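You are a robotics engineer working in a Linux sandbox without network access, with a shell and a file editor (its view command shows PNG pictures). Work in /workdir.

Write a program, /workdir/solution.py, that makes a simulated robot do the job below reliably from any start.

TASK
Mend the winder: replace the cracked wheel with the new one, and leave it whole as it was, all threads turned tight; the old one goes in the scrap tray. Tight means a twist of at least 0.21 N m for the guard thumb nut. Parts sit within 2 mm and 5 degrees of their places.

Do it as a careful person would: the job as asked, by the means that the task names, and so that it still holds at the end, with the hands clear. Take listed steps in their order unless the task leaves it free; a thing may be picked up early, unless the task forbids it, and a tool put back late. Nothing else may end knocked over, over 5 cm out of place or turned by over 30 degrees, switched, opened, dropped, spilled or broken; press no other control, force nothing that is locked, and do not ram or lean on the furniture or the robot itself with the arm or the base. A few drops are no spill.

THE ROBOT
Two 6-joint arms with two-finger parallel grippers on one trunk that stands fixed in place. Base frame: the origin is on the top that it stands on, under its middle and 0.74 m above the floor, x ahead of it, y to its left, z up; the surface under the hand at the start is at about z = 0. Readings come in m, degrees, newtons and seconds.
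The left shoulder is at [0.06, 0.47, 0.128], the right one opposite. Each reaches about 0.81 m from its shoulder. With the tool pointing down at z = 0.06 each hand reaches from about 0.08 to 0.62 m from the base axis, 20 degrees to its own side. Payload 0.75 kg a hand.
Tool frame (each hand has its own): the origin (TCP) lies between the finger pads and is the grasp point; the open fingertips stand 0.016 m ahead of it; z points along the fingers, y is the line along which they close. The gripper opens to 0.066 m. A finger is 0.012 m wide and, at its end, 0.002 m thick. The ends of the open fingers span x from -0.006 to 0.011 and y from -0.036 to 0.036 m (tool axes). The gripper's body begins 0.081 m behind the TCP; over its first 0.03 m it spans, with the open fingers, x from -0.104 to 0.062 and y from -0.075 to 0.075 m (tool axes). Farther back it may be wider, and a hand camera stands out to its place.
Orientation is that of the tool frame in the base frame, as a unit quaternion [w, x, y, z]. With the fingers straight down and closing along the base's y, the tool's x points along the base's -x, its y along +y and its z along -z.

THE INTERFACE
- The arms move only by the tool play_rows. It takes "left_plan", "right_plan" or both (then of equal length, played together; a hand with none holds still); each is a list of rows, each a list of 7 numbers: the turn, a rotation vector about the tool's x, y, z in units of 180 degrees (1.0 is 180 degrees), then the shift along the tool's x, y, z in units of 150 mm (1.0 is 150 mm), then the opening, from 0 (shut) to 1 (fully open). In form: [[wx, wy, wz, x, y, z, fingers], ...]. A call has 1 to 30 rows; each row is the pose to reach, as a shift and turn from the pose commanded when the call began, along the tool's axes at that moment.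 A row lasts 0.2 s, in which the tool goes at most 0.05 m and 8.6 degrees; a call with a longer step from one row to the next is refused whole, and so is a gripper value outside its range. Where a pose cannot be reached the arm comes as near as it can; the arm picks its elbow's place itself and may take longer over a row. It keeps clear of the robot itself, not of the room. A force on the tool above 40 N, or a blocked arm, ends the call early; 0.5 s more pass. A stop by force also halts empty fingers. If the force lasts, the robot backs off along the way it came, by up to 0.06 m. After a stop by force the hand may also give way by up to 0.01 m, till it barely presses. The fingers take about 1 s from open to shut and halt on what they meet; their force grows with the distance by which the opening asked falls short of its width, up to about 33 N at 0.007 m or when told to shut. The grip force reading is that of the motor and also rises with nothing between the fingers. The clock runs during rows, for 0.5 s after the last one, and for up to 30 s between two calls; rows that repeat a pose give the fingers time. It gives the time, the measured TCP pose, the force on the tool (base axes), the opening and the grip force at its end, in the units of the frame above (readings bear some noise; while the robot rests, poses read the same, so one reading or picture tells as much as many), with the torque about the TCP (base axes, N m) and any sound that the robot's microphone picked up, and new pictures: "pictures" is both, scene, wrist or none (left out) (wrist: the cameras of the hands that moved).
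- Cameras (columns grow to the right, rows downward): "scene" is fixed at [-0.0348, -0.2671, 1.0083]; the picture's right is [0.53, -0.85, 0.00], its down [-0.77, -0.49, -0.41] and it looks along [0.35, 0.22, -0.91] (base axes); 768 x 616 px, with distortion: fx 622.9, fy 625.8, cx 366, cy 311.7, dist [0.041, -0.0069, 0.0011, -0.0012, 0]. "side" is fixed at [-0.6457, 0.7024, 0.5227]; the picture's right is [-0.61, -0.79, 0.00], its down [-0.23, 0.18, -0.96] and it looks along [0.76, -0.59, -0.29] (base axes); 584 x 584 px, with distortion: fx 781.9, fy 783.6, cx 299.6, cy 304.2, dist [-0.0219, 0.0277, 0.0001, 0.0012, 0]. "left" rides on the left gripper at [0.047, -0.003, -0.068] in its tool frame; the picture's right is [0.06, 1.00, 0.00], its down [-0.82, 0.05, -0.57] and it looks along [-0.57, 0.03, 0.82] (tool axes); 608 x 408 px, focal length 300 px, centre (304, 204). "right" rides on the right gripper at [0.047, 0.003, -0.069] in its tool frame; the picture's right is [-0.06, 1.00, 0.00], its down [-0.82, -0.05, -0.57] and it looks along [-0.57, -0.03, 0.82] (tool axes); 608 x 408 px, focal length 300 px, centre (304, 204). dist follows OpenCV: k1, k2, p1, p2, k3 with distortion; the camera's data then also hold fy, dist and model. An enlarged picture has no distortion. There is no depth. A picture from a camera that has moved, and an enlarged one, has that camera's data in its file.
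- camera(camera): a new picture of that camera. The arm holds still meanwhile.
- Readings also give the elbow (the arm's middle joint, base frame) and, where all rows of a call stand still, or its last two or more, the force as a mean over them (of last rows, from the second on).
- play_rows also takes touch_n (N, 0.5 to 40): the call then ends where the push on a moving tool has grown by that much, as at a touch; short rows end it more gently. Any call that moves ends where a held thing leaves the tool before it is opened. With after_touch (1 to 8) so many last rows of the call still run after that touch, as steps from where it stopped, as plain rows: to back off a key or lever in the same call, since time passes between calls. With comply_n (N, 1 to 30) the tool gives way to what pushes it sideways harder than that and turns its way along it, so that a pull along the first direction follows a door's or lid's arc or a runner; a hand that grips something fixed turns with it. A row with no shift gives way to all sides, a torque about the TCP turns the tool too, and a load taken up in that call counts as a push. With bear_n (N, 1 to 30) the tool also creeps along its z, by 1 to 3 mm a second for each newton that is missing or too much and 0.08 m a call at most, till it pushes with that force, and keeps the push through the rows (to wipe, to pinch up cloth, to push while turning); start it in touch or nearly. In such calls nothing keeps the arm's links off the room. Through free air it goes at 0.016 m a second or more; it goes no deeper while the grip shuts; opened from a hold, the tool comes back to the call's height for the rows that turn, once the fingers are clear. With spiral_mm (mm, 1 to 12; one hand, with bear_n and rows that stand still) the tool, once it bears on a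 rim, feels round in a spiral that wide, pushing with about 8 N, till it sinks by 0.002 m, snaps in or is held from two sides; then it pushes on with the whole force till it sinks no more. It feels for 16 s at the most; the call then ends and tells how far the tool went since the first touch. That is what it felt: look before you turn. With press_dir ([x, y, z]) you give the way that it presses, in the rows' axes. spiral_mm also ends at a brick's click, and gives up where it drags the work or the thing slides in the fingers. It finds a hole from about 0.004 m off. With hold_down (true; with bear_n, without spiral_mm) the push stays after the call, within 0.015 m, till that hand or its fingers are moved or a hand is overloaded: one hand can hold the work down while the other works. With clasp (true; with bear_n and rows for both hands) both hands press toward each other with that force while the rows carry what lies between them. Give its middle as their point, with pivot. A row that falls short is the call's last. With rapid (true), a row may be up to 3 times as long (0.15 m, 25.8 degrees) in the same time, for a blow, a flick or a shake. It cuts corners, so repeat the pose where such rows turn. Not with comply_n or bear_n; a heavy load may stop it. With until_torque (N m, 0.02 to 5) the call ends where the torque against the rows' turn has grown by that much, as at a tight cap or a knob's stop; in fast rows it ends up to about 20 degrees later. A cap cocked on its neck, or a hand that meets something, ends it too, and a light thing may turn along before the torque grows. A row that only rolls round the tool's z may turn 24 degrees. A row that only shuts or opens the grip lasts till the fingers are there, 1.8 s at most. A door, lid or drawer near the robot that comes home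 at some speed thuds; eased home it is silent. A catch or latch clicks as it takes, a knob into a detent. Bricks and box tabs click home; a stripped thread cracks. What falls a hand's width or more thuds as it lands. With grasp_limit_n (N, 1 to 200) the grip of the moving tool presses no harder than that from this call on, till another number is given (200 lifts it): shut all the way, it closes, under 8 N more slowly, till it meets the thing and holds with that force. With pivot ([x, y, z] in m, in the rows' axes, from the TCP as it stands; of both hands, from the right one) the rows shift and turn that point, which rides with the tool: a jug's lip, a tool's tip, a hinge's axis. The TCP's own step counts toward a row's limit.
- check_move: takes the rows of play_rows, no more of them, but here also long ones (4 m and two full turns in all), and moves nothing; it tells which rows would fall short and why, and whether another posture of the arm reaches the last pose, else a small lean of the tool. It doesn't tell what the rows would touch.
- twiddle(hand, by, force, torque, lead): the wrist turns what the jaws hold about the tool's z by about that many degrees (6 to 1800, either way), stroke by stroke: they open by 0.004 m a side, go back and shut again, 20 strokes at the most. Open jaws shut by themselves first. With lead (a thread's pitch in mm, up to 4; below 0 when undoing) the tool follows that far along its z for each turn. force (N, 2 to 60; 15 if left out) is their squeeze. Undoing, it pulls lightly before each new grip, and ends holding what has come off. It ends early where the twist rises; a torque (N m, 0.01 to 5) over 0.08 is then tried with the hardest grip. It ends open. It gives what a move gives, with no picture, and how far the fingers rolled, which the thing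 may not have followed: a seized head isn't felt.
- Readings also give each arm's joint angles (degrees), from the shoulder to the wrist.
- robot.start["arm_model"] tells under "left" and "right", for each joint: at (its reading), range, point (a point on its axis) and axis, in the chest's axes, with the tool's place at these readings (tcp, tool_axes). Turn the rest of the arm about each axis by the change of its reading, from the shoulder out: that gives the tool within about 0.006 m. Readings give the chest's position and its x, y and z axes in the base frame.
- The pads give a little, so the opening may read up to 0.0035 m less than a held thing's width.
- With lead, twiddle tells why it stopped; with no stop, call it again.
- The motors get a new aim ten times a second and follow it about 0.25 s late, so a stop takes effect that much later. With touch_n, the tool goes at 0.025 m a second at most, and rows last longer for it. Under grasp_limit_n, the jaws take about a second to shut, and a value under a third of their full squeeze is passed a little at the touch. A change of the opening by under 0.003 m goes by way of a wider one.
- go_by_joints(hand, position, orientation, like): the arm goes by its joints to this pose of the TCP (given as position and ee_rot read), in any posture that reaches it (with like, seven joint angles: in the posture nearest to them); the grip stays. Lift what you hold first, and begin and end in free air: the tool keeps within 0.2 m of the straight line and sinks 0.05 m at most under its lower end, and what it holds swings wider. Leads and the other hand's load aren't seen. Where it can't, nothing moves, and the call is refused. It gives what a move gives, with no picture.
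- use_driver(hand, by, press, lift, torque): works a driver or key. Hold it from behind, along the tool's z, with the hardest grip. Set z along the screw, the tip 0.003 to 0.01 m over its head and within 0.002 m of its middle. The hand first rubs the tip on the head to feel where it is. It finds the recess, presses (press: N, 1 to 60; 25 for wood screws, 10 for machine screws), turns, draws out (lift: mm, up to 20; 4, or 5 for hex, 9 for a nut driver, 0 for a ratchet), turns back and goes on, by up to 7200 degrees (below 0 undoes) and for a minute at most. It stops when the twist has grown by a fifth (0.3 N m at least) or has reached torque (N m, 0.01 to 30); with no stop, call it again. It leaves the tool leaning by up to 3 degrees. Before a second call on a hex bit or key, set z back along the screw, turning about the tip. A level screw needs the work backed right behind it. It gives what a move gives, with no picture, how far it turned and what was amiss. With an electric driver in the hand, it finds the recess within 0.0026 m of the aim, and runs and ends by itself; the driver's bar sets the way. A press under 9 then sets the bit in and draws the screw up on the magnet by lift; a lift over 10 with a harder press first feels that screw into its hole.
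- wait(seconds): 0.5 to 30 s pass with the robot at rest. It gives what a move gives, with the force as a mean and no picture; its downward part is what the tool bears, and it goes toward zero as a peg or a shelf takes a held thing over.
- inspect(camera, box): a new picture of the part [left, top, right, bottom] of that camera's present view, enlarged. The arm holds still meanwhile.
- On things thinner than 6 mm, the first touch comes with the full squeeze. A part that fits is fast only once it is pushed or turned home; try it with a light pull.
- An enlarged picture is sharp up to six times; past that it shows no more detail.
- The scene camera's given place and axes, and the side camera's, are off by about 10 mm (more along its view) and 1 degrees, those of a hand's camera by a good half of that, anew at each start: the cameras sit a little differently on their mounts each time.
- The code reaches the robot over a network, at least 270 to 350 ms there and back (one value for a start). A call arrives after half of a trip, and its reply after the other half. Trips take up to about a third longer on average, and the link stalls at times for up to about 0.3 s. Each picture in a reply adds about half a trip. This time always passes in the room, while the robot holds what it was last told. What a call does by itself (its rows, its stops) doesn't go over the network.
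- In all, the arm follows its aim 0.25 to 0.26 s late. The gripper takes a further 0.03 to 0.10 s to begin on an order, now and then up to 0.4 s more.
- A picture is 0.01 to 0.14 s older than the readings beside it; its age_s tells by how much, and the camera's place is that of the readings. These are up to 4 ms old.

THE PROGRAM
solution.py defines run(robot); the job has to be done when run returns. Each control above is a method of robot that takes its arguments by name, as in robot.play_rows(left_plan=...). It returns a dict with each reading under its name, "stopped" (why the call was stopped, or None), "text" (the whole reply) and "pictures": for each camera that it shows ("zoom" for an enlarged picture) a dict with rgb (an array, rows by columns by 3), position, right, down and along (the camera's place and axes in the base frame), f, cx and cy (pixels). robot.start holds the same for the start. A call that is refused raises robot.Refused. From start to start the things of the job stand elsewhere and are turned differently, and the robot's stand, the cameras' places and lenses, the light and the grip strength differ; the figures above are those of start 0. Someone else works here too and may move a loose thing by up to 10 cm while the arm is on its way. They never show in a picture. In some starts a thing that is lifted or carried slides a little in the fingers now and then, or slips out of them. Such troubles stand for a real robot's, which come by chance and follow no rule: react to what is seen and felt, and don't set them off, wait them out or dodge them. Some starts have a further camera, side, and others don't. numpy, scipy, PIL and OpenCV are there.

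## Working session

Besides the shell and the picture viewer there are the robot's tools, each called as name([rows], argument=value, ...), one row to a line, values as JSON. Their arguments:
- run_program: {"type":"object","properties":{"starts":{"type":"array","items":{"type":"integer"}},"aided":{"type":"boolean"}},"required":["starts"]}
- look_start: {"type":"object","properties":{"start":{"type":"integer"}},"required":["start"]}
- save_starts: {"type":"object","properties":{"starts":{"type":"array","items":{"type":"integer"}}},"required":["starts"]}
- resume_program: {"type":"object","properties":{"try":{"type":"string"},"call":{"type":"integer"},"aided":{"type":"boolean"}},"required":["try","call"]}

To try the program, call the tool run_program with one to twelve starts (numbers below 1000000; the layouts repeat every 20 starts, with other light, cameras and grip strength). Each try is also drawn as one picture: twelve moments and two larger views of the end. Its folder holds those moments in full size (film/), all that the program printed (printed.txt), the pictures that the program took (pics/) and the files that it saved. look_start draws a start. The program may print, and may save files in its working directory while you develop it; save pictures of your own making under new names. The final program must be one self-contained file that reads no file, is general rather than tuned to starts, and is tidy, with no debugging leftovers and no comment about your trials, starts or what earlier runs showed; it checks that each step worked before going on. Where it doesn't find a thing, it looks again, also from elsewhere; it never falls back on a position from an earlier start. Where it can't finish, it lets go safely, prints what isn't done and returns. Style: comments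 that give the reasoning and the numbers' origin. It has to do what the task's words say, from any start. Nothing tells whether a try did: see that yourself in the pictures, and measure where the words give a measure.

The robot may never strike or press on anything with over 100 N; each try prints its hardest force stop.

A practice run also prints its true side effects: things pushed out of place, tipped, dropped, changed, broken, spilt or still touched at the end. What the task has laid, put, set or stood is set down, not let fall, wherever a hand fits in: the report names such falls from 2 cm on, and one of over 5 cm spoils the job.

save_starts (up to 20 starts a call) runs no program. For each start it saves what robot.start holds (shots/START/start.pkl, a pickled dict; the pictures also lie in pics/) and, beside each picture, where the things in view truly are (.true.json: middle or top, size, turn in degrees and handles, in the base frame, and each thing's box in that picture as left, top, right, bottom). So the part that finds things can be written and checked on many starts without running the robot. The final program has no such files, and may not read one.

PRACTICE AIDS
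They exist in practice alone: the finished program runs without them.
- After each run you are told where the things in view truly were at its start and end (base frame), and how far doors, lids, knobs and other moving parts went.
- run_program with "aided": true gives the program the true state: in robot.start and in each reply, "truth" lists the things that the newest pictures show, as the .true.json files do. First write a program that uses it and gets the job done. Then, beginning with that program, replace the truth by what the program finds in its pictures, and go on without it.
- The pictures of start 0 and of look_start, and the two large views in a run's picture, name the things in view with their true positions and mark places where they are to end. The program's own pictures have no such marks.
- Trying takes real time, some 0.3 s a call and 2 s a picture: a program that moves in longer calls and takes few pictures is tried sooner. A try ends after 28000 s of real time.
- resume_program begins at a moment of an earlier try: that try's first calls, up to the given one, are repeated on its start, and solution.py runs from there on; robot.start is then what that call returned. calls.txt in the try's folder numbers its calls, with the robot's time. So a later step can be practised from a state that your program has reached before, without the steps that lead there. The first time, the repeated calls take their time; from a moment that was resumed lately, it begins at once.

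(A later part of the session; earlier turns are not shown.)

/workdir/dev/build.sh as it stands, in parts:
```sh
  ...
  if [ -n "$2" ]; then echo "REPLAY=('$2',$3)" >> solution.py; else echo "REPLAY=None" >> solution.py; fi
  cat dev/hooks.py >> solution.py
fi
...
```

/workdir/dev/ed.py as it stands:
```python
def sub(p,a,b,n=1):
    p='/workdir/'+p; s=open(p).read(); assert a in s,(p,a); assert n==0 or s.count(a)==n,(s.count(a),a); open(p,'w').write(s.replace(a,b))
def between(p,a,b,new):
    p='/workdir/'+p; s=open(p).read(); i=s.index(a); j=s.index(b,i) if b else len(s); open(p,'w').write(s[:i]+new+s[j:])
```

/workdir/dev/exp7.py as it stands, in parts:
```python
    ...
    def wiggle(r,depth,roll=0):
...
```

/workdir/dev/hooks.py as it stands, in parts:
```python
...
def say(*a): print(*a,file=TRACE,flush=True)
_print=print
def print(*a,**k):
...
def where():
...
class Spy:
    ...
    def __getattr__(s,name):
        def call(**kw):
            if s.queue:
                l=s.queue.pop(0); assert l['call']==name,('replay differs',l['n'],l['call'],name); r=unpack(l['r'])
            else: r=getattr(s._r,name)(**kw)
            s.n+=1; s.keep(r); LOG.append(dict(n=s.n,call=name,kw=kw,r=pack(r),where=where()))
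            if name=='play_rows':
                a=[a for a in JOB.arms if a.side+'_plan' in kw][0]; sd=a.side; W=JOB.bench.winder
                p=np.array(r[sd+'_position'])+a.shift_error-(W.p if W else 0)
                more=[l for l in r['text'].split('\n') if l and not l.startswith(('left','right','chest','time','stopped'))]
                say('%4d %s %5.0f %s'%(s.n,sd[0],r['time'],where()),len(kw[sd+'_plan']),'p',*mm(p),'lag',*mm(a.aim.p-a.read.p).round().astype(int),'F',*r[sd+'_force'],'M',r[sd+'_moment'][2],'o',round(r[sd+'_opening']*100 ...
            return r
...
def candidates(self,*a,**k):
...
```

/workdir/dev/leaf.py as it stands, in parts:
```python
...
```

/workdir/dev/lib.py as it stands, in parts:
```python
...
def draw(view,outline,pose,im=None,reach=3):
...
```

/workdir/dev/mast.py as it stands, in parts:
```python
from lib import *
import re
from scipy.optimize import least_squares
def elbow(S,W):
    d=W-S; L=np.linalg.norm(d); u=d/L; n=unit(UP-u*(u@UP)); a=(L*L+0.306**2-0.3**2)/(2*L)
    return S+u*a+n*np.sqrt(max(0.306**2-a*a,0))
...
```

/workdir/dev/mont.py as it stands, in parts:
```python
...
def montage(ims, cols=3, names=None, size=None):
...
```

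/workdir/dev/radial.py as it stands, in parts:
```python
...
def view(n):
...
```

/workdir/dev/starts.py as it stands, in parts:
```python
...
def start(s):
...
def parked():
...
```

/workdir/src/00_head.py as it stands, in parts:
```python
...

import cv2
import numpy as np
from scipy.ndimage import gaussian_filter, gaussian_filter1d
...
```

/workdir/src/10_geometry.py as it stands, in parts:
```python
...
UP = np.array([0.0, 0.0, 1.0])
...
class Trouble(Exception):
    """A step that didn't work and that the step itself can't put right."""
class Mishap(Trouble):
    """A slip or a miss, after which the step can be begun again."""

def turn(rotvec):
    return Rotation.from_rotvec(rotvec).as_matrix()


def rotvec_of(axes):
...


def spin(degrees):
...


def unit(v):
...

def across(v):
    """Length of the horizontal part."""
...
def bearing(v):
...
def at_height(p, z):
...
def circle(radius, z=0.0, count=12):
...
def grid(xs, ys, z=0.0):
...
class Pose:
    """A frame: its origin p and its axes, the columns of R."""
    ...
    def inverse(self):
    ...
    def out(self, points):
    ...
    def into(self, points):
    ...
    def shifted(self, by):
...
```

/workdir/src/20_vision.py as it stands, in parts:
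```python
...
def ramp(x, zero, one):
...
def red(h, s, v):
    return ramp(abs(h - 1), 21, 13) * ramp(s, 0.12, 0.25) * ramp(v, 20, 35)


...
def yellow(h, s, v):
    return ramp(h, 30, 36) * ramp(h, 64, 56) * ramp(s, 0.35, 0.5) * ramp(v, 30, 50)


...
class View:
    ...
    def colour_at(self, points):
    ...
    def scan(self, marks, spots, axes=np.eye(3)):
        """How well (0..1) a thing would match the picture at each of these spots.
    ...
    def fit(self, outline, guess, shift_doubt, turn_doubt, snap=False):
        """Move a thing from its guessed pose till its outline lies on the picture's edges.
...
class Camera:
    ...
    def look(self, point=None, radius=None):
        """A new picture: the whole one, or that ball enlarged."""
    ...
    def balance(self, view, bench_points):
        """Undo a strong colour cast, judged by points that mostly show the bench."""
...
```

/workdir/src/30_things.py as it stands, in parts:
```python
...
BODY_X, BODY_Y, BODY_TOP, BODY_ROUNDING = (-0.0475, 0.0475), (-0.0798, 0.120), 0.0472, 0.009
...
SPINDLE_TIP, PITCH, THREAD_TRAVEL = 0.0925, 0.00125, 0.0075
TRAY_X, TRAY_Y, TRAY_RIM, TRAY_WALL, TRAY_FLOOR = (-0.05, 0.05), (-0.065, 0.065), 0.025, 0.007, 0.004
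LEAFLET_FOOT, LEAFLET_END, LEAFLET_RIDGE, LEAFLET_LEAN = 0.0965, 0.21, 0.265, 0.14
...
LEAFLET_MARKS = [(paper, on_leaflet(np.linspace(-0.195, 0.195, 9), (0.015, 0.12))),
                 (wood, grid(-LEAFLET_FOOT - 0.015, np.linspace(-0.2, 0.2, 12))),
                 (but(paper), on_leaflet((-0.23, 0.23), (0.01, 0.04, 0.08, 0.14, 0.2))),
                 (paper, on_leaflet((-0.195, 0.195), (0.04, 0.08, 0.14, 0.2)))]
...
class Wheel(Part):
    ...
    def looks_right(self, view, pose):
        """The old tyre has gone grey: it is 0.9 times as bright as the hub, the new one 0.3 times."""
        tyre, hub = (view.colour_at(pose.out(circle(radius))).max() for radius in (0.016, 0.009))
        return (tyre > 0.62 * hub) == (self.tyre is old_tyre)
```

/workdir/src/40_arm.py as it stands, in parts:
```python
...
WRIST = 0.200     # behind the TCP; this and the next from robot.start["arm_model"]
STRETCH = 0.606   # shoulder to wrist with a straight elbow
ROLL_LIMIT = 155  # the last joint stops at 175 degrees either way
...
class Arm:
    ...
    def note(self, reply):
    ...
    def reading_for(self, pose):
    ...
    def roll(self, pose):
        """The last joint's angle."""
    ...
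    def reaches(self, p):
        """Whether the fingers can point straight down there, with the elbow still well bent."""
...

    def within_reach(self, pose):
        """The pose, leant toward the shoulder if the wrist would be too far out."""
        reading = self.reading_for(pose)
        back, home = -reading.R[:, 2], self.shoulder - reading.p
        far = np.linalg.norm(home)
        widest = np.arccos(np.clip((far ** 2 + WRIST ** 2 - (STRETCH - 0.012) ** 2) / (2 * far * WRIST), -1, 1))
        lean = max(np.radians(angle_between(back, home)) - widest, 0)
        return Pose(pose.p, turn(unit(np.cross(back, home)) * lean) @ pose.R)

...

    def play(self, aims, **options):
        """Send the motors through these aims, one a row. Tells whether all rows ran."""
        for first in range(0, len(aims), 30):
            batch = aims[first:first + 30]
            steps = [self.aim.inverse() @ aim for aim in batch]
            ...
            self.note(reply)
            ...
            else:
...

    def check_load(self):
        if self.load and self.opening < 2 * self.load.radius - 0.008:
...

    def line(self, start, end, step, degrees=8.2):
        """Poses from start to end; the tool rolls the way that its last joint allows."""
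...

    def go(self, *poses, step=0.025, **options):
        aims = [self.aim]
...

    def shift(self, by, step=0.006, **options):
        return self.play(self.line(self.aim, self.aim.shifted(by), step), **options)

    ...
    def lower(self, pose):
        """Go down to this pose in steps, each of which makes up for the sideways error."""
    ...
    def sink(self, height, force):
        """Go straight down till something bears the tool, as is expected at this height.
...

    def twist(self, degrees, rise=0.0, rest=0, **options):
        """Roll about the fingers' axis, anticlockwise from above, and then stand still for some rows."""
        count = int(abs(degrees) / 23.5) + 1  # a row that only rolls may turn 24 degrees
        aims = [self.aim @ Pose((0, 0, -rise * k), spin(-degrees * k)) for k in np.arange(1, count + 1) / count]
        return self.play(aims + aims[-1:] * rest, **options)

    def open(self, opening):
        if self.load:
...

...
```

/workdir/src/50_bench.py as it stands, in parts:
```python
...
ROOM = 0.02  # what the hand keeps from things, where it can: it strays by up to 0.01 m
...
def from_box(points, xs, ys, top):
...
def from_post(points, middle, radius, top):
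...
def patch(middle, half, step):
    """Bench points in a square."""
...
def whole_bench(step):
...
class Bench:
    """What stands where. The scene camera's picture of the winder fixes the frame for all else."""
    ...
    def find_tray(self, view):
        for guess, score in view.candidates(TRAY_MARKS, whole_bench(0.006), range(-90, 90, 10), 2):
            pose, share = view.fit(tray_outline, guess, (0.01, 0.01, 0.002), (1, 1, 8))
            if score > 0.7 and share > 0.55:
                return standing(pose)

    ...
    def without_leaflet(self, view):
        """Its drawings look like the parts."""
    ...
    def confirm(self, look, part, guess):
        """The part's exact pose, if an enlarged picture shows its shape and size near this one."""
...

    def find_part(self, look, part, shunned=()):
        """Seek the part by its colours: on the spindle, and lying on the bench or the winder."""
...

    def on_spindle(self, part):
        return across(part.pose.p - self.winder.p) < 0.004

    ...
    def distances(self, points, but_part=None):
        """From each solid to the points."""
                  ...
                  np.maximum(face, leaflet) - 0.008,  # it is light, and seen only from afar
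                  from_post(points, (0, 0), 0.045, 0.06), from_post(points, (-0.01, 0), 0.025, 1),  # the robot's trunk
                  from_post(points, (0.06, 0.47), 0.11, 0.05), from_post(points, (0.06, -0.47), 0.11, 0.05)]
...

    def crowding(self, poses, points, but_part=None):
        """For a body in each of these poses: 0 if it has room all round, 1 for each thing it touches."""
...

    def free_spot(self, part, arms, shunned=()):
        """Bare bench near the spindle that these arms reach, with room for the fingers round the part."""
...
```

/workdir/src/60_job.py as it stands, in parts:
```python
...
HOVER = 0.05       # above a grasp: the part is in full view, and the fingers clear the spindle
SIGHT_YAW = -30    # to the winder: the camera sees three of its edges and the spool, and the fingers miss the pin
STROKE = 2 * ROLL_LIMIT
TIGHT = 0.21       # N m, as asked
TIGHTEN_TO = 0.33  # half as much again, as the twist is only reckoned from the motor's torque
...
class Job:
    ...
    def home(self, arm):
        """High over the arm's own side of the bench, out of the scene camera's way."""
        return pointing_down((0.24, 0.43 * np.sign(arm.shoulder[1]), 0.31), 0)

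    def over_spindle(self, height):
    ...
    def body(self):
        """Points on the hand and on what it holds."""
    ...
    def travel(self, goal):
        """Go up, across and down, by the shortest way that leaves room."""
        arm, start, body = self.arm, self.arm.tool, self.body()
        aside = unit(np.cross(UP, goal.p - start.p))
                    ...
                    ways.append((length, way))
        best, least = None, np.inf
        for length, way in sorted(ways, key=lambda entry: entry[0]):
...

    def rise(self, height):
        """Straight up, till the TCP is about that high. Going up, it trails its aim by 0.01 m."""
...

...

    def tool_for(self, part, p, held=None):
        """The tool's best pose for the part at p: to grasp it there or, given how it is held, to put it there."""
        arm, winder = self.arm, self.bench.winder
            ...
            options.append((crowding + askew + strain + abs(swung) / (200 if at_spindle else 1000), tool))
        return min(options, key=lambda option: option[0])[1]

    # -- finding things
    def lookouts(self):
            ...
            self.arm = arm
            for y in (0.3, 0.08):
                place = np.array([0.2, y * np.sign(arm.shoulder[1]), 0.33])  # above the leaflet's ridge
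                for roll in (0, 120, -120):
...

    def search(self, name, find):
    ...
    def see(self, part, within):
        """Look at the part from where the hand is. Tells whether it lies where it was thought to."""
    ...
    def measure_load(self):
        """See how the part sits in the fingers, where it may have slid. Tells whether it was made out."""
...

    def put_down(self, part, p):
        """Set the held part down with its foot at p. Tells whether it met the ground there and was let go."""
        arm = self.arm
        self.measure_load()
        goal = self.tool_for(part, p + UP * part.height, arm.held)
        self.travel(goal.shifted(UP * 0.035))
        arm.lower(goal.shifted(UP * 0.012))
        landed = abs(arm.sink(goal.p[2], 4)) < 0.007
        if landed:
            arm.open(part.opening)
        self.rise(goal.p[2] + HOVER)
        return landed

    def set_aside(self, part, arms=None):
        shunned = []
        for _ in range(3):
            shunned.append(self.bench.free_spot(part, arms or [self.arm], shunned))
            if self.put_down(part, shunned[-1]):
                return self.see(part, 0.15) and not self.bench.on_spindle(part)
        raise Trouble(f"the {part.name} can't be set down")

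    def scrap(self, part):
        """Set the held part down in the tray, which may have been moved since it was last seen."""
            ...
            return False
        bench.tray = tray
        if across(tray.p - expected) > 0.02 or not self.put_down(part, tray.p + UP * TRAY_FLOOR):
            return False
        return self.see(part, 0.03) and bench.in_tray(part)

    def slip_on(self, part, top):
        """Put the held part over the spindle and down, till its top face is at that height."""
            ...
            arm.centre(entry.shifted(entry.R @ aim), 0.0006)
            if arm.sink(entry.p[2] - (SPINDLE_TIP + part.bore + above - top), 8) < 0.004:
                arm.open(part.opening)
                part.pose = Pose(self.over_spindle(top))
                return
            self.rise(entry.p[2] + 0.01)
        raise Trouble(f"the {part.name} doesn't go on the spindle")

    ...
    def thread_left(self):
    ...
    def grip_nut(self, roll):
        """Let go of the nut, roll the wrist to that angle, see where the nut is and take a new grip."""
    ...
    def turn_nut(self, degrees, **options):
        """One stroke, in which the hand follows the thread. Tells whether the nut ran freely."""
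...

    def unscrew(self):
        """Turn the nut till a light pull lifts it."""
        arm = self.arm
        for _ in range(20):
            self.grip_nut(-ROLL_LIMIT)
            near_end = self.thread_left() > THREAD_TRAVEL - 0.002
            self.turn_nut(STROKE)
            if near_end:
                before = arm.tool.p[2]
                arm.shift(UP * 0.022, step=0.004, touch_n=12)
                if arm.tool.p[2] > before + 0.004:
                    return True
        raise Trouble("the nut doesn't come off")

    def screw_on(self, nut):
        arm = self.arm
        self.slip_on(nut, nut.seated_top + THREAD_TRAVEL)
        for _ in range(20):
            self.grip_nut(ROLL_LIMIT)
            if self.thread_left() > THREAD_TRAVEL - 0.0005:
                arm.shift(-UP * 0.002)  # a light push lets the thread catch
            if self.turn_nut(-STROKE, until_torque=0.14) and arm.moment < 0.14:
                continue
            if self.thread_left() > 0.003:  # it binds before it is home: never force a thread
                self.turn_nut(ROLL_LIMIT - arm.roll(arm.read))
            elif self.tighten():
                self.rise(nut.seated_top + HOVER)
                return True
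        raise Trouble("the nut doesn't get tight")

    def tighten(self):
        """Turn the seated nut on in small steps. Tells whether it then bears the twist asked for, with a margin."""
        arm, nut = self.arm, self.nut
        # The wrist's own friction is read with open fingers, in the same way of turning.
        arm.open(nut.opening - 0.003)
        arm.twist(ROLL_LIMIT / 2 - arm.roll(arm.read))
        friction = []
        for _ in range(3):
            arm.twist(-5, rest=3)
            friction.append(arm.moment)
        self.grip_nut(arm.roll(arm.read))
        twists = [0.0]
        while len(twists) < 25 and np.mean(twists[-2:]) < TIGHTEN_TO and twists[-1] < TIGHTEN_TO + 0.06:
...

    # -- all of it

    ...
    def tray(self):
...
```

View /workdir/view/m.jpg

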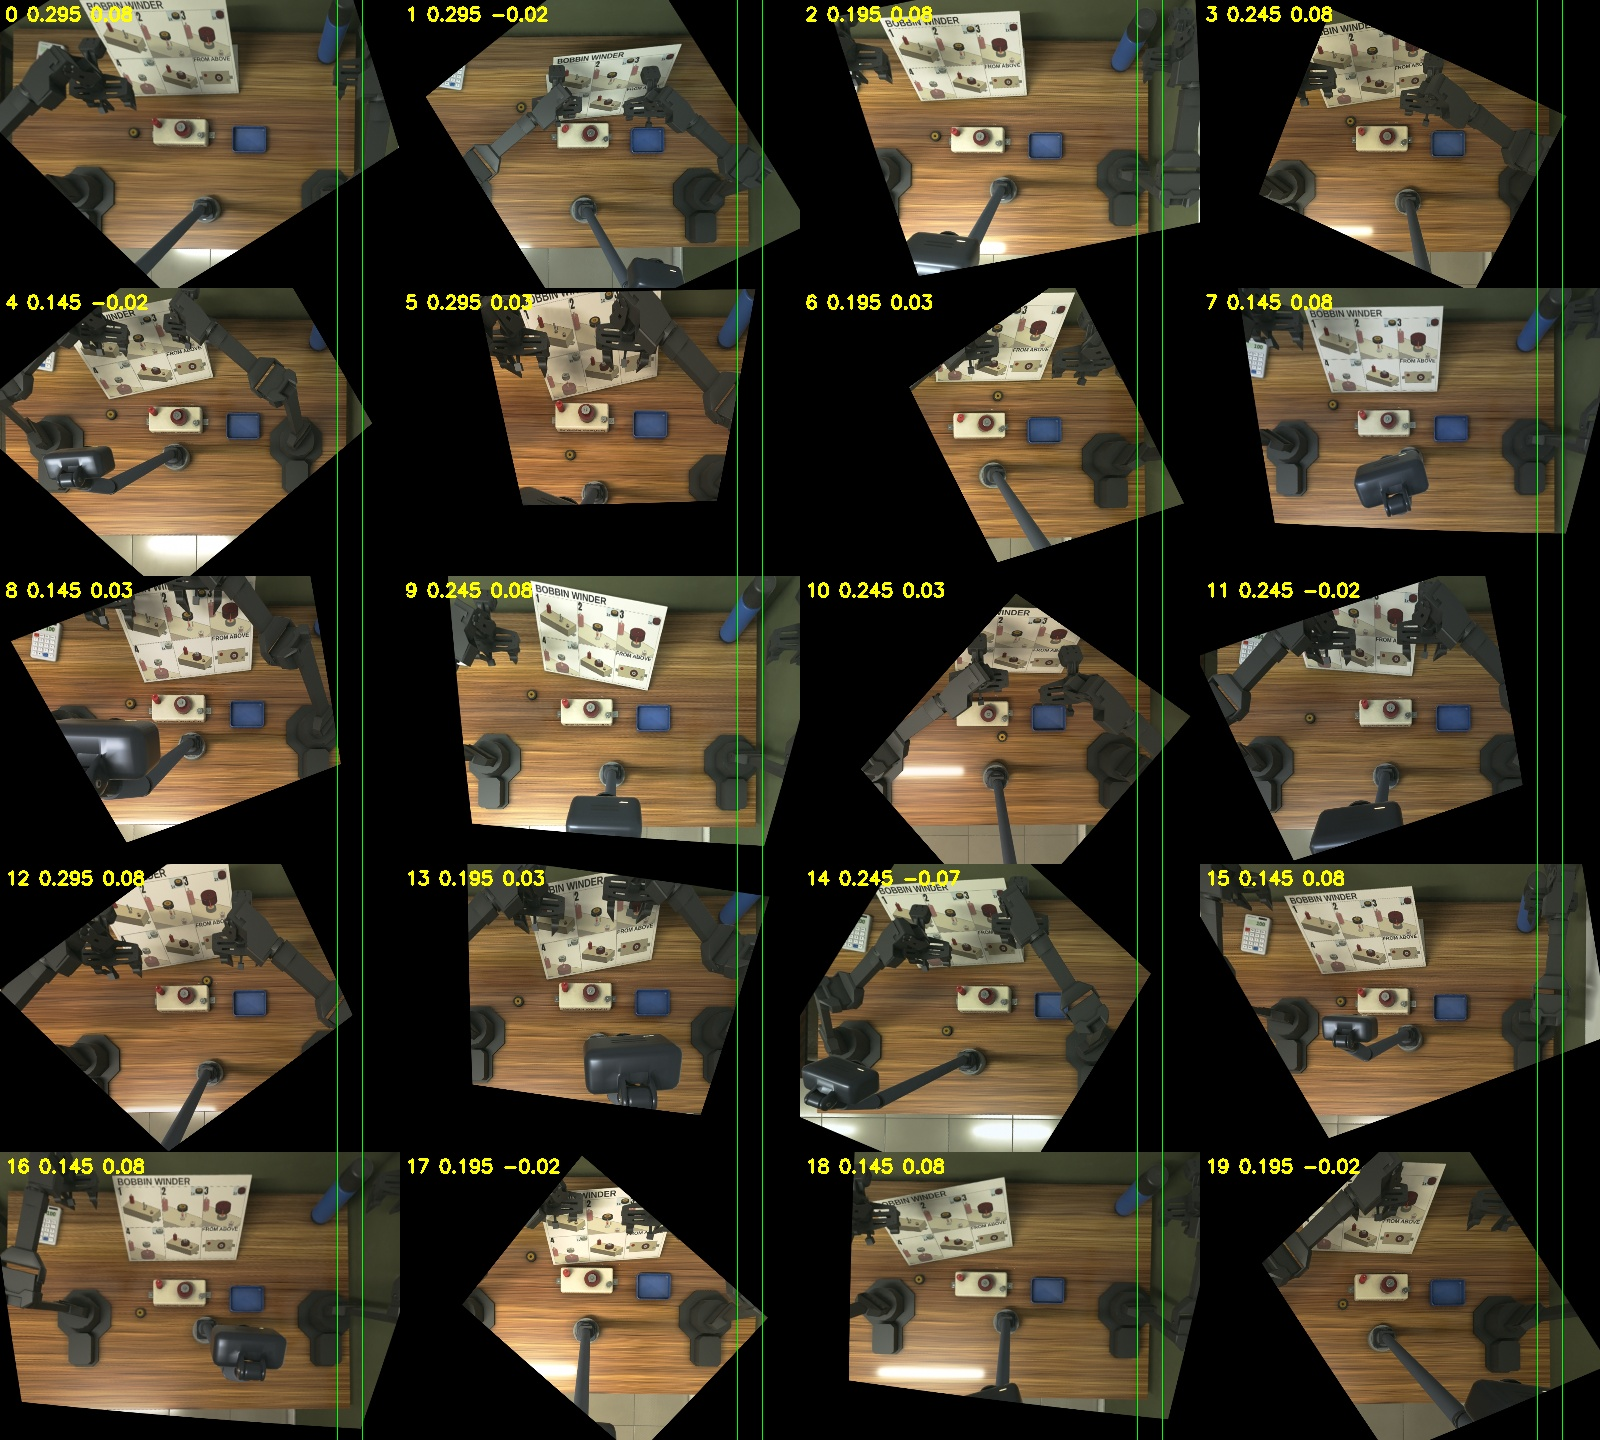

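```bash
cd /workdir && python3 - <<'E'
import sys; sys.path.insert(0,'dev')
from ed import *
sub('src/00_head.py',"import cv2\n","import re\n\nimport cv2\n")
sub('src/10_geometry.py','''def turn(rotvec):''','''class OutOfReach(Mishap):
    """A pose that the arm can't take, or can't get to."""


def turn(rotvec):''')
# --- arm
between('src/40_arm.py','    def play(self, aims','    def check_load','''    def plan(self, aims):
        """These aims as the rows of a call."""
        steps = [self.aim.inverse() @ aim for aim in aims]
        return {self.side + "_plan": [[*(rotvec_of(s.R) / np.pi).tolist(), *(s.p / 0.15).tolist(), self.grip]
                                      for s in steps]}

    def blocked(self, aims):
        """For up to 30 aims along this way, the last included: whether the arm would fall short of them.

        The mast on the robot's trunk leans this way or that, and only the robot itself knows how.
        """
        aims = aims[::-int(np.ceil(len(aims) / 30))][::-1]
        short = re.search(r"fall short: row ([\\d, ]+)", self.robot.check_move(**self.plan(aims))["text"])
        numbers = re.findall(r"\\d+", short[1]) if short else []
        return [str(row + 1) in numbers for row in range(len(aims))]

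    def play(self, aims, **options):
        """Send the motors through these aims, one a row. Tells whether all rows ran."""
        for first in range(0, len(aims), 30):
            batch = aims[first:first + 30]
            reply = self.robot.play_rows(**self.plan(batch), **options)
            self.note(reply)
            short = "out of reach" in reply["text"]
            if not reply["stopped"] and not short:
                self.aim = batch[-1]
            elif not short and "line" in reply["stopped"]:  # after a touch, the aim is level with the tool
                way = unit(batch[-1].p - self.aim.p)
                self.aim = self.aim.shifted(way * ((self.read.p - self.aim.p) @ way))
            else:
                self.aim = self.read
            self.check_load()
            if short:
                raise OutOfReach(f"the {self.side} arm fell short")
            if reply["stopped"]:
                return False
        return True

''')
between('src/40_arm.py','    def go(self, *poses','    def shift(','''    def route(self, *poses, step=0.025):
        """The aims that lead through these poses."""
        aims = [self.aim]
        for pose in poses:
            aims += self.line(aims[-1], self.reading_for(self.within_reach(pose)), step)
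        return aims[1:]

    def go(self, *poses, step=0.025):
        if not self.play(self.route(*poses, step=step)):
            raise Mishap(f"the {self.side} arm met something on its way")

''')
sub('src/40_arm.py','''    def within_reach(self, pose):''','''    def elbow(self, pose):
        """The elbow's rear corner from above: it swings out behind the shoulder as the arm folds."""
        wrist = pose.out([0, 0, -WRIST]) - self.shoulder
        pitch = np.arctan2(wrist[2], across(wrist)) + np.arccos(min(np.linalg.norm(wrist) / STRETCH, 1))
        return self.shoulder + unit(at_height(wrist, 0)) * (STRETCH / 2 * np.cos(pitch) - 0.085)

    def within_reach(self, pose):''')
sub('src/40_arm.py','''    def twist(self, degrees''','''    def wiggle(self):
        """Bear down with about 10 N while circling and rolling a little, so that a bore finds its shaft.

        A plain push doesn't do it: the joints' friction keeps the hand from giving way sideways.
        """
        self.play([Pose(self.aim.p + spin(45 * k) @ [0.0035 * min((24 - k) / 4, 1), 0, -0.009 * min(k / 5, 1)],
                        spin(10 * np.sin(k * np.pi / 6)) @ self.aim.R) for k in range(1, 25)])

    def rolls(self, degrees):
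        """The aims for a roll about the fingers' axis, anticlockwise from above."""
        count = int(abs(degrees) / 23.5) + 1  # a row that only rolls may turn 24 degrees
        return [self.aim @ Pose(R=spin(-degrees * k / count)) for k in range(1, count + 1)]

    def roll_range(self):
        """Between which angles the last joint can turn here."""
        now, ends = self.roll(self.read), []
        for end in (-ROLL_LIMIT, ROLL_LIMIT):
            blocked = self.blocked(self.rolls(end - now))
            ends.append(now + (end - now) * max(blocked.index(True) - 1, 0) / len(blocked) if any(blocked) else end)
        return ends

    def twist(self, degrees''')
between('src/40_arm.py','    def twist(self, degrees','    def open(','''    def twist(self, degrees, rise=0.0, rest=0, **options):
        """Roll and rise by that much, and then stand still for some rows."""
        aims = self.rolls(degrees)
        aims = [aim @ Pose((0, 0, -rise * (k + 1) / len(aims))) for k, aim in enumerate(aims)]
        return self.play(aims + aims[-1:] * rest, **options)

''')
# --- vision
sub('src/20_vision.py','''    return ramp(h, 30, 36) * ramp(h, 64, 56) * ramp(s, 0.35, 0.5) * ramp(v, 30, 50)
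''','''    """Brass, which the lamp's glare turns white."""
    return np.maximum(ramp(h, 30, 36) * ramp(h, 64, 56) * ramp(s, 0.35, 0.5) * ramp(v, 30, 50), ramp(v, 215, 240))
''')
between('src/30_things.py','        """The old tyre has gone grey',None,'''        """The old tyre has gone grey: its brightness is 105 to 150, the new one's 35 to 55."""
        return (view.colour_at(pose.out(circle(0.016))).max() > 75) == (self.tyre is old_tyre)
''')
sub('src/30_things.py','''TRAY_X, TRAY_Y, TRAY_RIM''','''BENCH_X, BENCH_Y = (-0.44, 0.41), (-0.65, 0.65)  # the winder is screwed to it; a wall runs along its right edge
TRAY_X, TRAY_Y, TRAY_RIM''')
# --- bench
sub('src/50_bench.py','''(0.01, 0.01, 0.002), (1, 1, 8))
            if score > 0.7 and share > 0.55:''','''(0.01, 0.01, 0.005), (1, 1, 8))
            if score > 0.7 and share > 0.35:''')
sub('src/50_bench.py',"from_post(points, (-0.01, 0), 0.025, 1),  # the robot's trunk","from_post(points, (0, 0), 0.03, 1),  # the robot's trunk")
between('src/50_bench.py','    def free_spot(',None,'''    def free_spots(self, part, arms):
        """Places on the bare bench that these arms reach, with room round the part; the best first."""
        spots = patch(self.winder.p, 0.3, 0.01)
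        bare = self.overview.scan([(wood, np.vstack([circle(0.015), circle(0.035), circle(0.055)]))], spots)
        room = self.distances(spots + UP * 0.01, part).min(0) - part.radius
        cost = (across(spots - self.winder.p) + 3 * np.maximum(0.04 - room, 0) + 0.5 * (1 - bare)
                + 2 * np.maximum(0.18 - across(spots), 0))  # nearer the trunk, the hand can't turn every way
        offered = []
        for spot in spots[np.argsort(cost)][np.array(room > 0.02)[np.argsort(cost)]]:
            if (spot[0] > 0 and all(across(spot - other) > 0.03 for other in offered)
                    and all(arm.reaches(spot + UP * 0.09) and across(spot - arm.shoulder) > 0.25 for arm in arms)):
                offered.append(spot)
                yield spot
''')
# --- job
sub('src/60_job.py',"STROKE = 2 * ROLL_LIMIT\n","")
sub('src/60_job.py',"(0.24, 0.43 * np.sign","(0.27, 0.45 * np.sign")
between('src/60_job.py','        best, least = None, np.inf','    def rise(','''        queue = sorted((length, False, k) for k, (length, _) in enumerate(ways))
        while queue:  # a way's length is a lower bound of its cost, so only the short ones need rating
            cost, rated, k = queue.pop(0)
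            way = [arm.within_reach(pose) for pose in ways[k][1]]
            if not rated:
                cost += 0.3 * (self.bench.crowding(way, body) + self.bench.near_wall(map(arm.elbow, way))).sum()
                queue = sorted(queue + [(cost, True, k)])
            elif not any(arm.blocked(arm.route(*way))):
                return arm.go(*way)
        raise OutOfReach(f"there is no way for the {arm.side} arm")

''')
sub('src/50_bench.py','''    def free_spots(''','''    def near_wall(self, elbows):
        """The like for an elbow, which is 0.09 m wide."""
        gaps = self.winder.into(list(elbows))[:, 1] - BENCH_Y[0] - 0.045
        return np.maximum(1 - gaps / ROOM, 0) ** 2

    def free_spots(''')
sub('src/60_job.py','''    def tool_for(self, part, p, held=None):
        """The tool's best pose for the part at p: to grasp it there or, given how it is held, to put it there."""''','''    def tool_for(self, part, p, held=None, worst=np.inf):
        """The tool's best pose for the part at p: to grasp it there or, given how it is held, to put it there."""''')
sub('src/60_job.py','''        return min(options, key=lambda option: option[0])[1]
''','''        options.sort(key=lambda option: option[0])
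        for cost, tool in options:
            if cost < min(options[0][0] + 1, worst) and not arm.blocked(arm.route(tool.shifted(UP * HOVER), tool))[-1]:
                return tool
        raise OutOfReach(f"there is no room for the {arm.side} hand with the {part.name}")
''')
sub('src/60_job.py',"place = np.array([0.2, y * np.sign","place = np.array([0.26, y * np.sign")
sub('src/60_job.py',"for y in (0.3, 0.08):","for y in (0.28, 0.08):")
between('src/60_job.py','    def put_down(','    def scrap(','''    def put_down(self, part, p):
        """Set the held part down with its foot at p. Tells whether it met the ground there and was let go."""
        arm = self.arm
        goal = self.tool_for(part, p + UP * part.height, arm.held, worst=1)
        self.travel(goal.shifted(UP * 0.035))
        arm.lower(goal.shifted(UP * 0.012))
        landed = abs(arm.sink(goal.p[2], 4)) < 0.007
        if landed:
            arm.open(part.opening)
        self.rise(goal.p[2] + HOVER)
        return landed

    def set_aside(self, part, arms=None):
        self.measure_load()
        for spot in islice(self.bench.free_spots(part, arms or [self.arm]), 12):
            with suppress(OutOfReach):
                if self.put_down(part, spot):
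                    return self.see(part, 0.15) and not self.bench.on_spindle(part)
        raise Trouble(f"the {part.name} can't be set down")

''')
sub('src/00_head.py',"import re\n","import re\nfrom contextlib import suppress\nfrom itertools import islice\n")
sub('src/60_job.py','''        bench.tray = tray
        if across''','''        bench.tray = tray
        self.measure_load()
        if across''')
sub('src/60_job.py','''            if arm.sink(entry.p[2] - (SPINDLE_TIP + part.bore + above - top), 8) < 0.004:
                arm.open(part.opening)
                part.pose = Pose(self.over_spindle(top))
                return
''','''            seated = entry.p[2] - (SPINDLE_TIP + part.bore + above - top)
            if arm.sink(seated, 6) > 0.004:
                arm.wiggle()
                arm.sink(seated, 6)
            if arm.tool.p[2] < seated + 0.004:
                arm.open(part.opening)
                part.pose = Pose(self.over_spindle(top))
                return
''')
between('src/60_job.py','    def unscrew(self)','    # -- all of it','''    def unscrew(self):
        """Turn the nut till a light pull lifts it."""
        arm = self.arm
        self.grip_nut(arm.roll(arm.read), shut=False)
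        first, last = arm.roll_range()
        for _ in range(30):
            self.grip_nut(first)
            near_end = self.thread_left() > THREAD_TRAVEL - 0.002
            self.turn_nut(last - first)
            if near_end:
                before = arm.tool.p[2]
                arm.shift(UP * 0.022, step=0.004, touch_n=12)
                if arm.tool.p[2] > before + 0.004:
                    return True
        raise Trouble("the nut doesn't come off")

    def screw_on(self, nut):
        arm = self.arm
        self.slip_on(nut, nut.seated_top + THREAD_TRAVEL)
        last, first = arm.roll_range()
        for _ in range(30):
            self.grip_nut(first)
            if self.thread_left() > THREAD_TRAVEL - 0.0005:
                arm.shift(-UP * 0.002)  # a light push lets the thread catch
            if self.turn_nut(last - first, until_torque=0.14) and arm.moment < 0.14:
                continue
            if self.thread_left() > 0.003:  # it binds before it is home: never force a thread
                self.turn_nut(first - arm.roll(arm.read))
            elif self.tighten(first, last):
                self.rise(nut.seated_top + HOVER)
                return True
        raise Trouble("the nut doesn't get tight")

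    def tighten(self, first, last):
        """Turn the seated nut on in small steps. Tells whether it then bears the twist asked for, with a margin."""
        arm, nut = self.arm, self.nut
        # The wrist's own friction is read with open fingers, in the same way of turning.
        arm.open(nut.opening - 0.003)
        arm.twist(min(first, last + 230) - arm.roll(arm.read))
        friction = []
        for _ in range(3):
            arm.twist(-5, rest=3)
            friction.append(arm.moment)
        self.grip_nut(arm.roll(arm.read))
        twists = [0.0]
        while arm.roll(arm.aim) > last + 5 and np.mean(twists[-2:]) < TIGHTEN_TO and twists[-1] < TIGHTEN_TO + 0.06:
            arm.twist(-5, rest=3)
            twists.append(arm.moment - np.mean(friction))
        arm.open(nut.opening)
        borne = np.mean(sorted(twists)[-2:])
        print(f"the nut bears {borne:.2f} N m")
        return borne > 1.25 * TIGHT

''')
sub('src/60_job.py','''        self.grip_nut(arm.roll(arm.read), shut=False)
        first, last''','''        self.grip_nut(arm.roll(arm.read))
        first, last''')
# hooks: show shortfalls and check_move results
sub('dev/hooks.py',"if l and not l.startswith(('left','right','chest','time','stopped'))]","if l and not l.startswith(('left_','right_','left joints','right joints','chest','time','stopped'))]")
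sub('dev/hooks.py',"            return r\n        return call","""                for m in more:
                    if 'leant' in m or 'reach' in m: _print(s.n,m[:120])
            if name=='check_move' and 'short' in r['text']: say('%4d    check %s'%(s.n,where()),re.sub(r'(\\d+, )+',lambda m:m[0].split()[0]+'..',r['text'])[:140])
            return r
        return call""")
E
python3 dev/leaf.py 2>&1 | tail -5; cat dev/scene0.py
```

```text
12 0.42816006191193107
33 0.9520654678344727
15 0.9870370229085287
16 0.9856209225124783
from starts import *
import time,sys,re
class R: pass
def cases():
    yield from parked()
    for s in [33]+list(range(40,59))+list(range(60,80)):
        if 'all' in sys.argv: st,tr=start(s); yield s,st['pictures']['scene'],tr
for s,pic,tr in cases():
    r=R(); r.start={'pictures':{'scene':pic}}; r.camera=lambda camera: r.start
    b=Bench(r,[]); b.camera.balance(b.camera.look(),patch((.25,0),.25,.01)); t=time.time()
    ok=b.take_stock(b.camera.look()); out='%2d'%s
    if b.winder:
        e=b.winder.p-at_height(tr['wheel guard']['centre'],0); out+=' W %s %.1f'%(mm(e)[:2].round(),bearing(b.winder.R[:,0]))
        out+=' L %s %.1f'%(mm(b.leaflet.p-e-tr['leaflet']['centre'])[:2].round(),bearing(b.leaflet.R[:,0])-90-tr['leaflet']['yaw']) if b.leaflet else ' NO LEAF'
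        out+=' T %s %.0f'%(mm(b.tray.p-b.winder.p-[-.02,-.24,0])[:2].round(),bearing(b.tray.R[:,0])) if b.tray else ' NO TRAY'
        c=b.overview.candidates(Wheel('n',new_tyre).marks,whole_bench(.002)+UP*.013)
        if 'new wheel' in tr: out+=' wh %s %s'%(np.round([k[1] for k in c],2),[int(across(k[0].p-e-tr['new wheel']['centre'])*1000) for k in c])
    else: out+=' NO WINDER'
    print(re.sub(r'\s+',' ',out),np.round(b.camera.gains,2),round(time.time()-t,1))Traceback (most recent call last):
  File "<stdin>", line 104, in <module>
  File "/workdir/dev/ed.py", line 2, in sub
    p='/workdir/'+p; s=open(p).read(); assert a in s,(p,a); assert n==0 or s.count(a)==n,(s.count(a),a); open(p,'w').write(s.replace(a,b))
                                                                   ^^^^^^^^^^^^^^^^^^^^^
AssertionError: (3, 'TRAY_X, TRAY_Y, TRAY_RIM')
```

```bash
cd /workdir && cat > /tmp/e1.py <<'E'
import sys; sys.path.insert(0,'/workdir/dev')
from ed import *
sub('src/30_things.py','''TRAY_X, TRAY_Y, TRAY_RIM, TRAY_WALL''','''BENCH_X, BENCH_Y = (-0.44, 0.41), (-0.65, 0.65)  # the winder is screwed to it; a wall runs along its right edge
TRAY_X, TRAY_Y, TRAY_RIM, TRAY_WALL''')
sub('src/50_bench.py','''(0.01, 0.01, 0.002), (1, 1, 8))
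            if score > 0.7 and share > 0.55:''','''(0.01, 0.01, 0.005), (1, 1, 8))
            if score > 0.7 and share > 0.35:''')
sub('src/50_bench.py',"from_post(points, (-0.01, 0), 0.025, 1),  # the robot's trunk","from_post(points, (0, 0), 0.03, 1),  # the robot's trunk")
between('src/50_bench.py','    def free_spot(',None,'''    def near_wall(self, elbows):
        """The like for an elbow, which is 0.09 m wide."""
        gaps = self.winder.into(elbows)[:, 1] - BENCH_Y[0] - 0.045
        return np.maximum(1 - gaps / ROOM, 0) ** 2

    def free_spots(self, part, arms):
        """Places on the bare bench that these arms reach, with room round the part; the best first."""
        spots = patch(self.winder.p, 0.3, 0.01)
        room = self.distances(spots + UP * 0.01, part).min(0) - part.radius
        spots, room = spots[room > 0.02], room[room > 0.02]
        bare = self.overview.scan([(wood, np.vstack([circle(0.015), circle(0.035), circle(0.055)]))], spots)
        cost = (across(spots - self.winder.p) + 3 * np.maximum(0.04 - room, 0) + 0.5 * (1 - bare)
                + 2 * np.maximum(0.18 - across(spots), 0))  # nearer the trunk, the hand can't turn every way
        offered = []
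        for spot in spots[np.argsort(cost)]:
            if (spot[0] > 0 and all(across(spot - other) > 0.03 for other in offered)
                    and all(arm.reaches(spot + UP * 0.09) and across(spot - arm.shoulder) > 0.25 for arm in arms)):
                offered.append(spot)
                yield spot
''')
sub('src/60_job.py',"STROKE = 2 * ROLL_LIMIT\n","")
sub('src/60_job.py',"(0.24, 0.43 * np.sign","(0.27, 0.45 * np.sign")
between('src/60_job.py','        best, least = None, np.inf','    def rise(','''        queue = sorted((length, False, k) for k, (length, _) in enumerate(ways))
        while queue:  # a way costs at least its length, so only the short ones need rating
            cost, rated, k = queue.pop(0)
            way = [arm.within_reach(pose) for pose in ways[k][1]]
            if not rated:
                cost += 0.3 * (bench.crowding(way, body) + bench.near_wall([arm.elbow(pose) for pose in way])).sum()
                queue = sorted(queue + [(cost, True, k)])
            elif not any(arm.blocked(arm.route(*way))):
                return arm.go(*way)
        raise OutOfReach(f"there is no way for the {arm.side} arm")

''')
sub('src/60_job.py',"arm, start, body = self.arm, self.arm.tool, self.body()","arm, bench, start, body = self.arm, self.bench, self.arm.tool, self.body()")
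sub('src/60_job.py','def tool_for(self, part, p, held=None):','def tool_for(self, part, p, held=None, worst=np.inf):')
sub('src/60_job.py','''        return min(options, key=lambda option: option[0])[1]
''','''        options.sort(key=lambda option: option[0])
        for cost, tool in options:
            if cost < min(options[0][0] + 1, worst) and not arm.blocked(arm.route(tool.shifted(UP * HOVER), tool))[-1]:
                return tool
        raise OutOfReach(f"there is no room for the {arm.side} hand with the {part.name}")
''')
sub('src/60_job.py',"place = np.array([0.2, y * np.sign","place = np.array([0.26, y * np.sign")
sub('src/60_job.py',"for y in (0.3, 0.08):","for y in (0.28, 0.08):")
between('src/60_job.py','    def put_down(','    def scrap(','''    def put_down(self, part, p):
        """Set the held part down with its foot at p. Tells whether it met the ground there and was let go."""
        arm = self.arm
        goal = self.tool_for(part, p + UP * part.height, arm.held, worst=1)
        self.travel(goal.shifted(UP * 0.035))
        arm.lower(goal.shifted(UP * 0.012))
        landed = abs(arm.sink(goal.p[2], 4)) < 0.007
        if landed:
            arm.open(part.opening)
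        self.rise(goal.p[2] + HOVER)
        return landed

    def set_aside(self, part, arms=None):
        self.measure_load()
        for spot in islice(self.bench.free_spots(part, arms or [self.arm]), 12):
            with suppress(OutOfReach):
                if self.put_down(part, spot):
                    return self.see(part, 0.15) and not self.bench.on_spindle(part)
        raise Trouble(f"the {part.name} can't be set down")

''')
sub('src/00_head.py',"import re\n","import re\nfrom contextlib import suppress\nfrom itertools import islice\n")
sub('src/60_job.py','''        bench.tray = tray
        if across''','''        bench.tray = tray
        self.measure_load()
        if across''')
between('src/60_job.py','            if arm.sink(entry.p[2] - (SPINDLE_TIP','                arm.open(part.opening)\n                part.pose = Pose(self.over_spindle(top))','''            seated = entry.p[2] - (SPINDLE_TIP + part.bore + above - top)
            if arm.sink(seated, 6) > 0.004:
                arm.wiggle()
                arm.sink(seated, 6)
            if arm.tool.p[2] < seated + 0.004:
''')
between('src/60_job.py','    def unscrew(self)','    # -- all of it','''    def unscrew(self):
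        """Turn the nut till a light pull lifts it."""
        arm = self.arm
        self.grip_nut(arm.roll(arm.read))
        first, last = arm.roll_range()
        for _ in range(30):
            self.grip_nut(first)
            near_end = self.thread_left() > THREAD_TRAVEL - 0.002
            self.turn_nut(last - first)
            if near_end:
                before = arm.tool.p[2]
                arm.shift(UP * 0.022, step=0.004, touch_n=12)
                if arm.tool.p[2] > before + 0.004:
                    return True
        raise Trouble("the nut doesn't come off")

    def screw_on(self, nut):
        arm = self.arm
        self.slip_on(nut, nut.seated_top + THREAD_TRAVEL)
        last, first = arm.roll_range()
        for _ in range(30):
            self.grip_nut(first)
            if self.thread_left() > THREAD_TRAVEL - 0.0005:
                arm.shift(-UP * 0.002)  # a light push lets the thread catch
            if self.turn_nut(last - first, until_torque=0.14) and arm.moment < 0.14:
                continue
            if self.thread_left() > 0.003:  # it binds before it is home: never force a thread
                self.turn_nut(first - arm.roll(arm.read))
            elif self.tighten(first, last):
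                self.rise(nut.seated_top + HOVER)
                return True
        raise Trouble("the nut doesn't get tight")

    def tighten(self, first, last):
        """Turn the seated nut on in small steps. Tells whether it then bears the twist asked for, with a margin."""
        arm, nut = self.arm, self.nut
        # The wrist's own friction is read with open fingers, in the same way of turning.
        arm.open(nut.opening - 0.003)
        arm.twist(min(first, last + 230) - arm.roll(arm.read))
        friction = []
        for _ in range(3):
            arm.twist(-5, rest=3)
            friction.append(arm.moment)
        self.grip_nut(arm.roll(arm.read))
        twists = [0.0]
        while arm.roll(arm.aim) > last + 5 and np.mean(twists[-2:]) < TIGHTEN_TO and twists[-1] < TIGHTEN_TO + 0.06:
            arm.twist(-5, rest=3)
            twists.append(arm.moment - np.mean(friction))
        arm.open(nut.opening)
        borne = np.mean(sorted(twists)[-2:])
        print(f"the nut bears {borne:.2f} N m")
        return borne > 1.25 * TIGHT

''')
sub('dev/hooks.py',"if l and not l.startswith(('left','right','chest','time','stopped'))]","if l and not l.startswith(('left_','right_','left joints','right joints','chest','time','stopped'))]")
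sub('dev/hooks.py',"            return r\n        return call","""                for m in more:
                    if 'leant' in m or 'reach' in m: _print(s.n,m[:120])
            if name=='check_move' and 'short' in r['text']: say('%4d    check %s'%(s.n,where()),re.sub(r'(\\d+, )+',lambda m:m[0].split()[0]+'..',r['text'])[:140])
            return r
        return call""")
# part search
between('src/50_bench.py','    def find_part(','    def on_spindle(','''    def ground(self, spots, but_part):
        """The height of what a part would lie on at these spots."""
        levels = [BODY_TOP * (from_box(self.winder.into(spots), BODY_X, BODY_Y, 1) < 0),
                  TRAY_FLOOR * (from_box(self.tray.into(spots), TRAY_X, TRAY_Y, 1) < 0)]
        return np.max(levels + [part.pose.p[2] * (across(spots - part.pose.p) < part.radius)
                                for part in self.parts if part.pose and part is not but_part], 0)

    def find_part(self, look, part, shunned=()):
        """Seek the part by its colours: on the spindle, and wherever it has room to lie."""
        spots = self.winder.out(grid(np.arange(*BENCH_X, 0.002), np.arange(*BENCH_Y, 0.002)))
        for place in shunned:
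            spots = spots[across(spots - place) > 0.015]
        spots[:, 2] = self.ground(spots, part) + part.height
        stack = grid(*self.winder.p[:2], np.arange(part.seated_top, SPINDLE_TIP + part.bore, 0.002))
        view = self.without_leaflet(look())
        lying = [guess for guess, _ in view.candidates(part.marks, spots, count=20)
                 if self.distances(guess.p, part).min() > part.height / 2]
        for guess in [guess for guess, _ in view.candidates(part.marks, stack)] + lying[:4]:
            pose = self.confirm(look, part, guess)
            if pose:
                return pose

''')
E
python3 /tmp/e1.py && sed -n 1,40p dev/leaf.py && cat dev/starts.py
```

```text
from starts import *
import sys
class R: pass
ims=[];names=[]
for s,pic,tr in parked():
    if s not in (12,33,15,16): continue
    r=R(); r.start={'pictures':{'scene':pic}}; r.camera=lambda camera: r.start
    b=Bench(r,[]); b.camera.balance(b.camera.look(),patch((.25,0),.25,.01)); v=b.camera.look()
    c=v.candidates(LEAFLET_MARKS, whole_bench(0.014), range(-60, 61, 5), 1); print(s,c and c[0][1])
    L=c[0][0] if c else Pose(at_height(tr['leaflet']['centre'],0),spin(tr['leaflet']['yaw']+90))
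    L,sh=v.fit(leaflet_outline, L, (0.012, 0.012, 0.003), (0.5, 0.5, 4)); v.rgb=v.rgb.clip(0,255); im=draw(v,leaflet_outline,L)
    for col,pts in LEAFLET_MARKS:
        uv=v.project(L.out(pts)); row,cl,seen=v.pixels(uv)
        for u,a,c_ in zip(uv,row,cl): cv2.circle(im,(int(u[0]),int(u[1])),3,(0,255,255) if col(*hue_sat_val(v.rgb[a:a+1,c_:c_+1]))>.5 else (0,0,255),1)
    ims.append(im); names.append('%d %.2f'%(s,sh))
cv2.imwrite('view/m.jpg',montage(ims,2,names,(768,616)),[1,88])
from lib import *
import json
def start(s):
    st=pickle.load(open('/workdir/shots/%d/start.pkl'%s,'rb'))
    tr={}
    for f in sorted(glob.glob('/workdir/shots/%d/pics/*.true.json'%s)):
        j=json.load(open(f))
        for t in (j if isinstance(j,list) else j.get('things',j)):
            if 'centre' in t: tr[t['name']]=t
    return st,tr
if __name__=='__main__':
    ims=[]
    for s in range(20):
        st,tr=start(s)
        print(s,'L',st['left_position'],'R',st['right_position'],'cam',np.round(st['pictures']['scene']['position'],2),'side' in st['pictures'],'sp',tr['wheel guard']['centre'][:2],'wh',tr.get('new wheel',{}).get('centre',[0,0])[:2],'leaf',tr['leaflet']['centre'][:2],tr['leaflet']['yaw'])
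        ims.append(st['pictures']['scene']['rgb'][:,:,::-1])
    cv2.imwrite('view/m.jpg',montage(ims,5,list(range(20)),(384,308)),[1,88])
def parked():
    for s in range(20):
        st,tr=start(s)
        if glob.glob('/workdir/runs/012_start%d'%(s+20)):
            yield s+20,load('012_start%d'%(s+20))[-1]['r']['pictures']['scene'],tr
        else: yield s,st['pictures']['scene'],tr
```

```bash
cd /workdir && cat > dev/leaf3.py <<'E'
from starts import *
class R: pass
def cases():
    yield from parked()
    for s in [33]+list(range(40,59))+list(range(60,80)):
        st,tr=start(s); yield s,st['pictures']['scene'],tr
good=[];bad=[]
for s,pic,tr in cases():
    r=R(); r.start={'pictures':{'scene':pic}}; r.camera=lambda camera: r.start
    b=Bench(r,[]); b.camera.balance(b.camera.look(),patch((.25,0),.25,.01)); v=b.camera.look()
    for guess,score in v.candidates(LEAFLET_MARKS, whole_bench(0.014), range(-60, 61, 5)):
        pose, share = v.fit(leaflet_outline, guess, (0.015, 0.015, 0.005), (1, 1, 4))
        ok=across(pose.p-tr['leaflet']['centre'])<0.045 and abs(bearing(pose.R[:,0])-90-tr['leaflet']['yaw'])<5
        if share>0.4: (good if ok else bad).append((s,round(float(score),2),round(float(share),2)))
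        if ok and share>0.5: break
print('good',sorted(good,key=lambda g:g[1]*g[2])[:14]); print('bad',sorted(bad,key=lambda g:-g[1]*g[2])[:14])
E
python3 dev/leaf3.py
```

```text
good [(50, 0.38, 0.55), (12, 0.43, 0.56), (53, 0.36, 0.68), (40, 0.46, 0.54), (51, 0.43, 0.76), (71, 0.51, 0.71), (65, 0.47, 0.79), (33, 0.51, 0.76), (60, 0.63, 0.76), (70, 0.55, 0.89), (61, 0.53, 0.93), (79, 0.77, 0.67), (57, 0.66, 0.81), (44, 0.88, 0.72)]
bad [(74, 0.89, 0.88), (45, 0.71, 0.62), (74, 0.54, 0.64), (74, 0.69, 0.44), (66, 0.67, 0.41), (66, 0.54, 0.5), (66, 0.42, 0.62), (45, 0.48, 0.42)]
```

```bash
cd /workdir && cat > dev/leaf4.py <<'E'
from starts import *
class R: pass
ims=[]
for s in (74,45,66):
    st,tr=start(s); r=R(); r.start=st; r.camera=lambda camera: r.start
    b=Bench(r,[]); b.camera.balance(b.camera.look(),patch((.25,0),.25,.01)); v=b.camera.look()
    guess,score=v.candidates(LEAFLET_MARKS, whole_bench(0.014), range(-60, 61, 5))[0]
    pose, share = v.fit(leaflet_outline, guess, (0.015, 0.015, 0.005), (1, 1, 4)); v.rgb=v.rgb.clip(0,255)
    print(s,pose.p,bearing(pose.R[:,0]),tr['leaflet']); ims.append(draw(v,leaflet_outline,pose))
cv2.imwrite('view/m.jpg',montage(ims,3,[74,45,66],(600,480)),[1,88])
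E
python3 dev/leaf4.py
```

```text
74 [-0.0378  0.2306  0.0014] -2.3943281441836053 {'name': 'leaflet', 'centre': [0.484, 0.017, 0.133], 'size': [0.42, 0.193, 0.265], 'yaw': -86.0, 'tilt': 0, 'foot_top_z': [0.0, 0.265], 'box': [-6, 208, 259, 447]}
45 [ 0.031  0.334 -0.001] -1.1883866257018818 {'name': 'leaflet', 'centre': [0.513, -0.011, 0.133], 'size': [0.42, 0.193, 0.265], 'yaw': -76.0, 'tilt': 0, 'foot_top_z': [0.0, 0.265], 'box': [18, 219, 267, 429]}
66 [-0.0093  0.2577  0.0013] -0.9552719302330341 {'name': 'leaflet', 'centre': [0.475, 0.009, 0.133], 'size': [0.42, 0.193, 0.265], 'yaw': -89.0, 'tilt': 0, 'foot_top_z': [0.0, 0.265], 'box': [-6, 244, 260, 490]}
```

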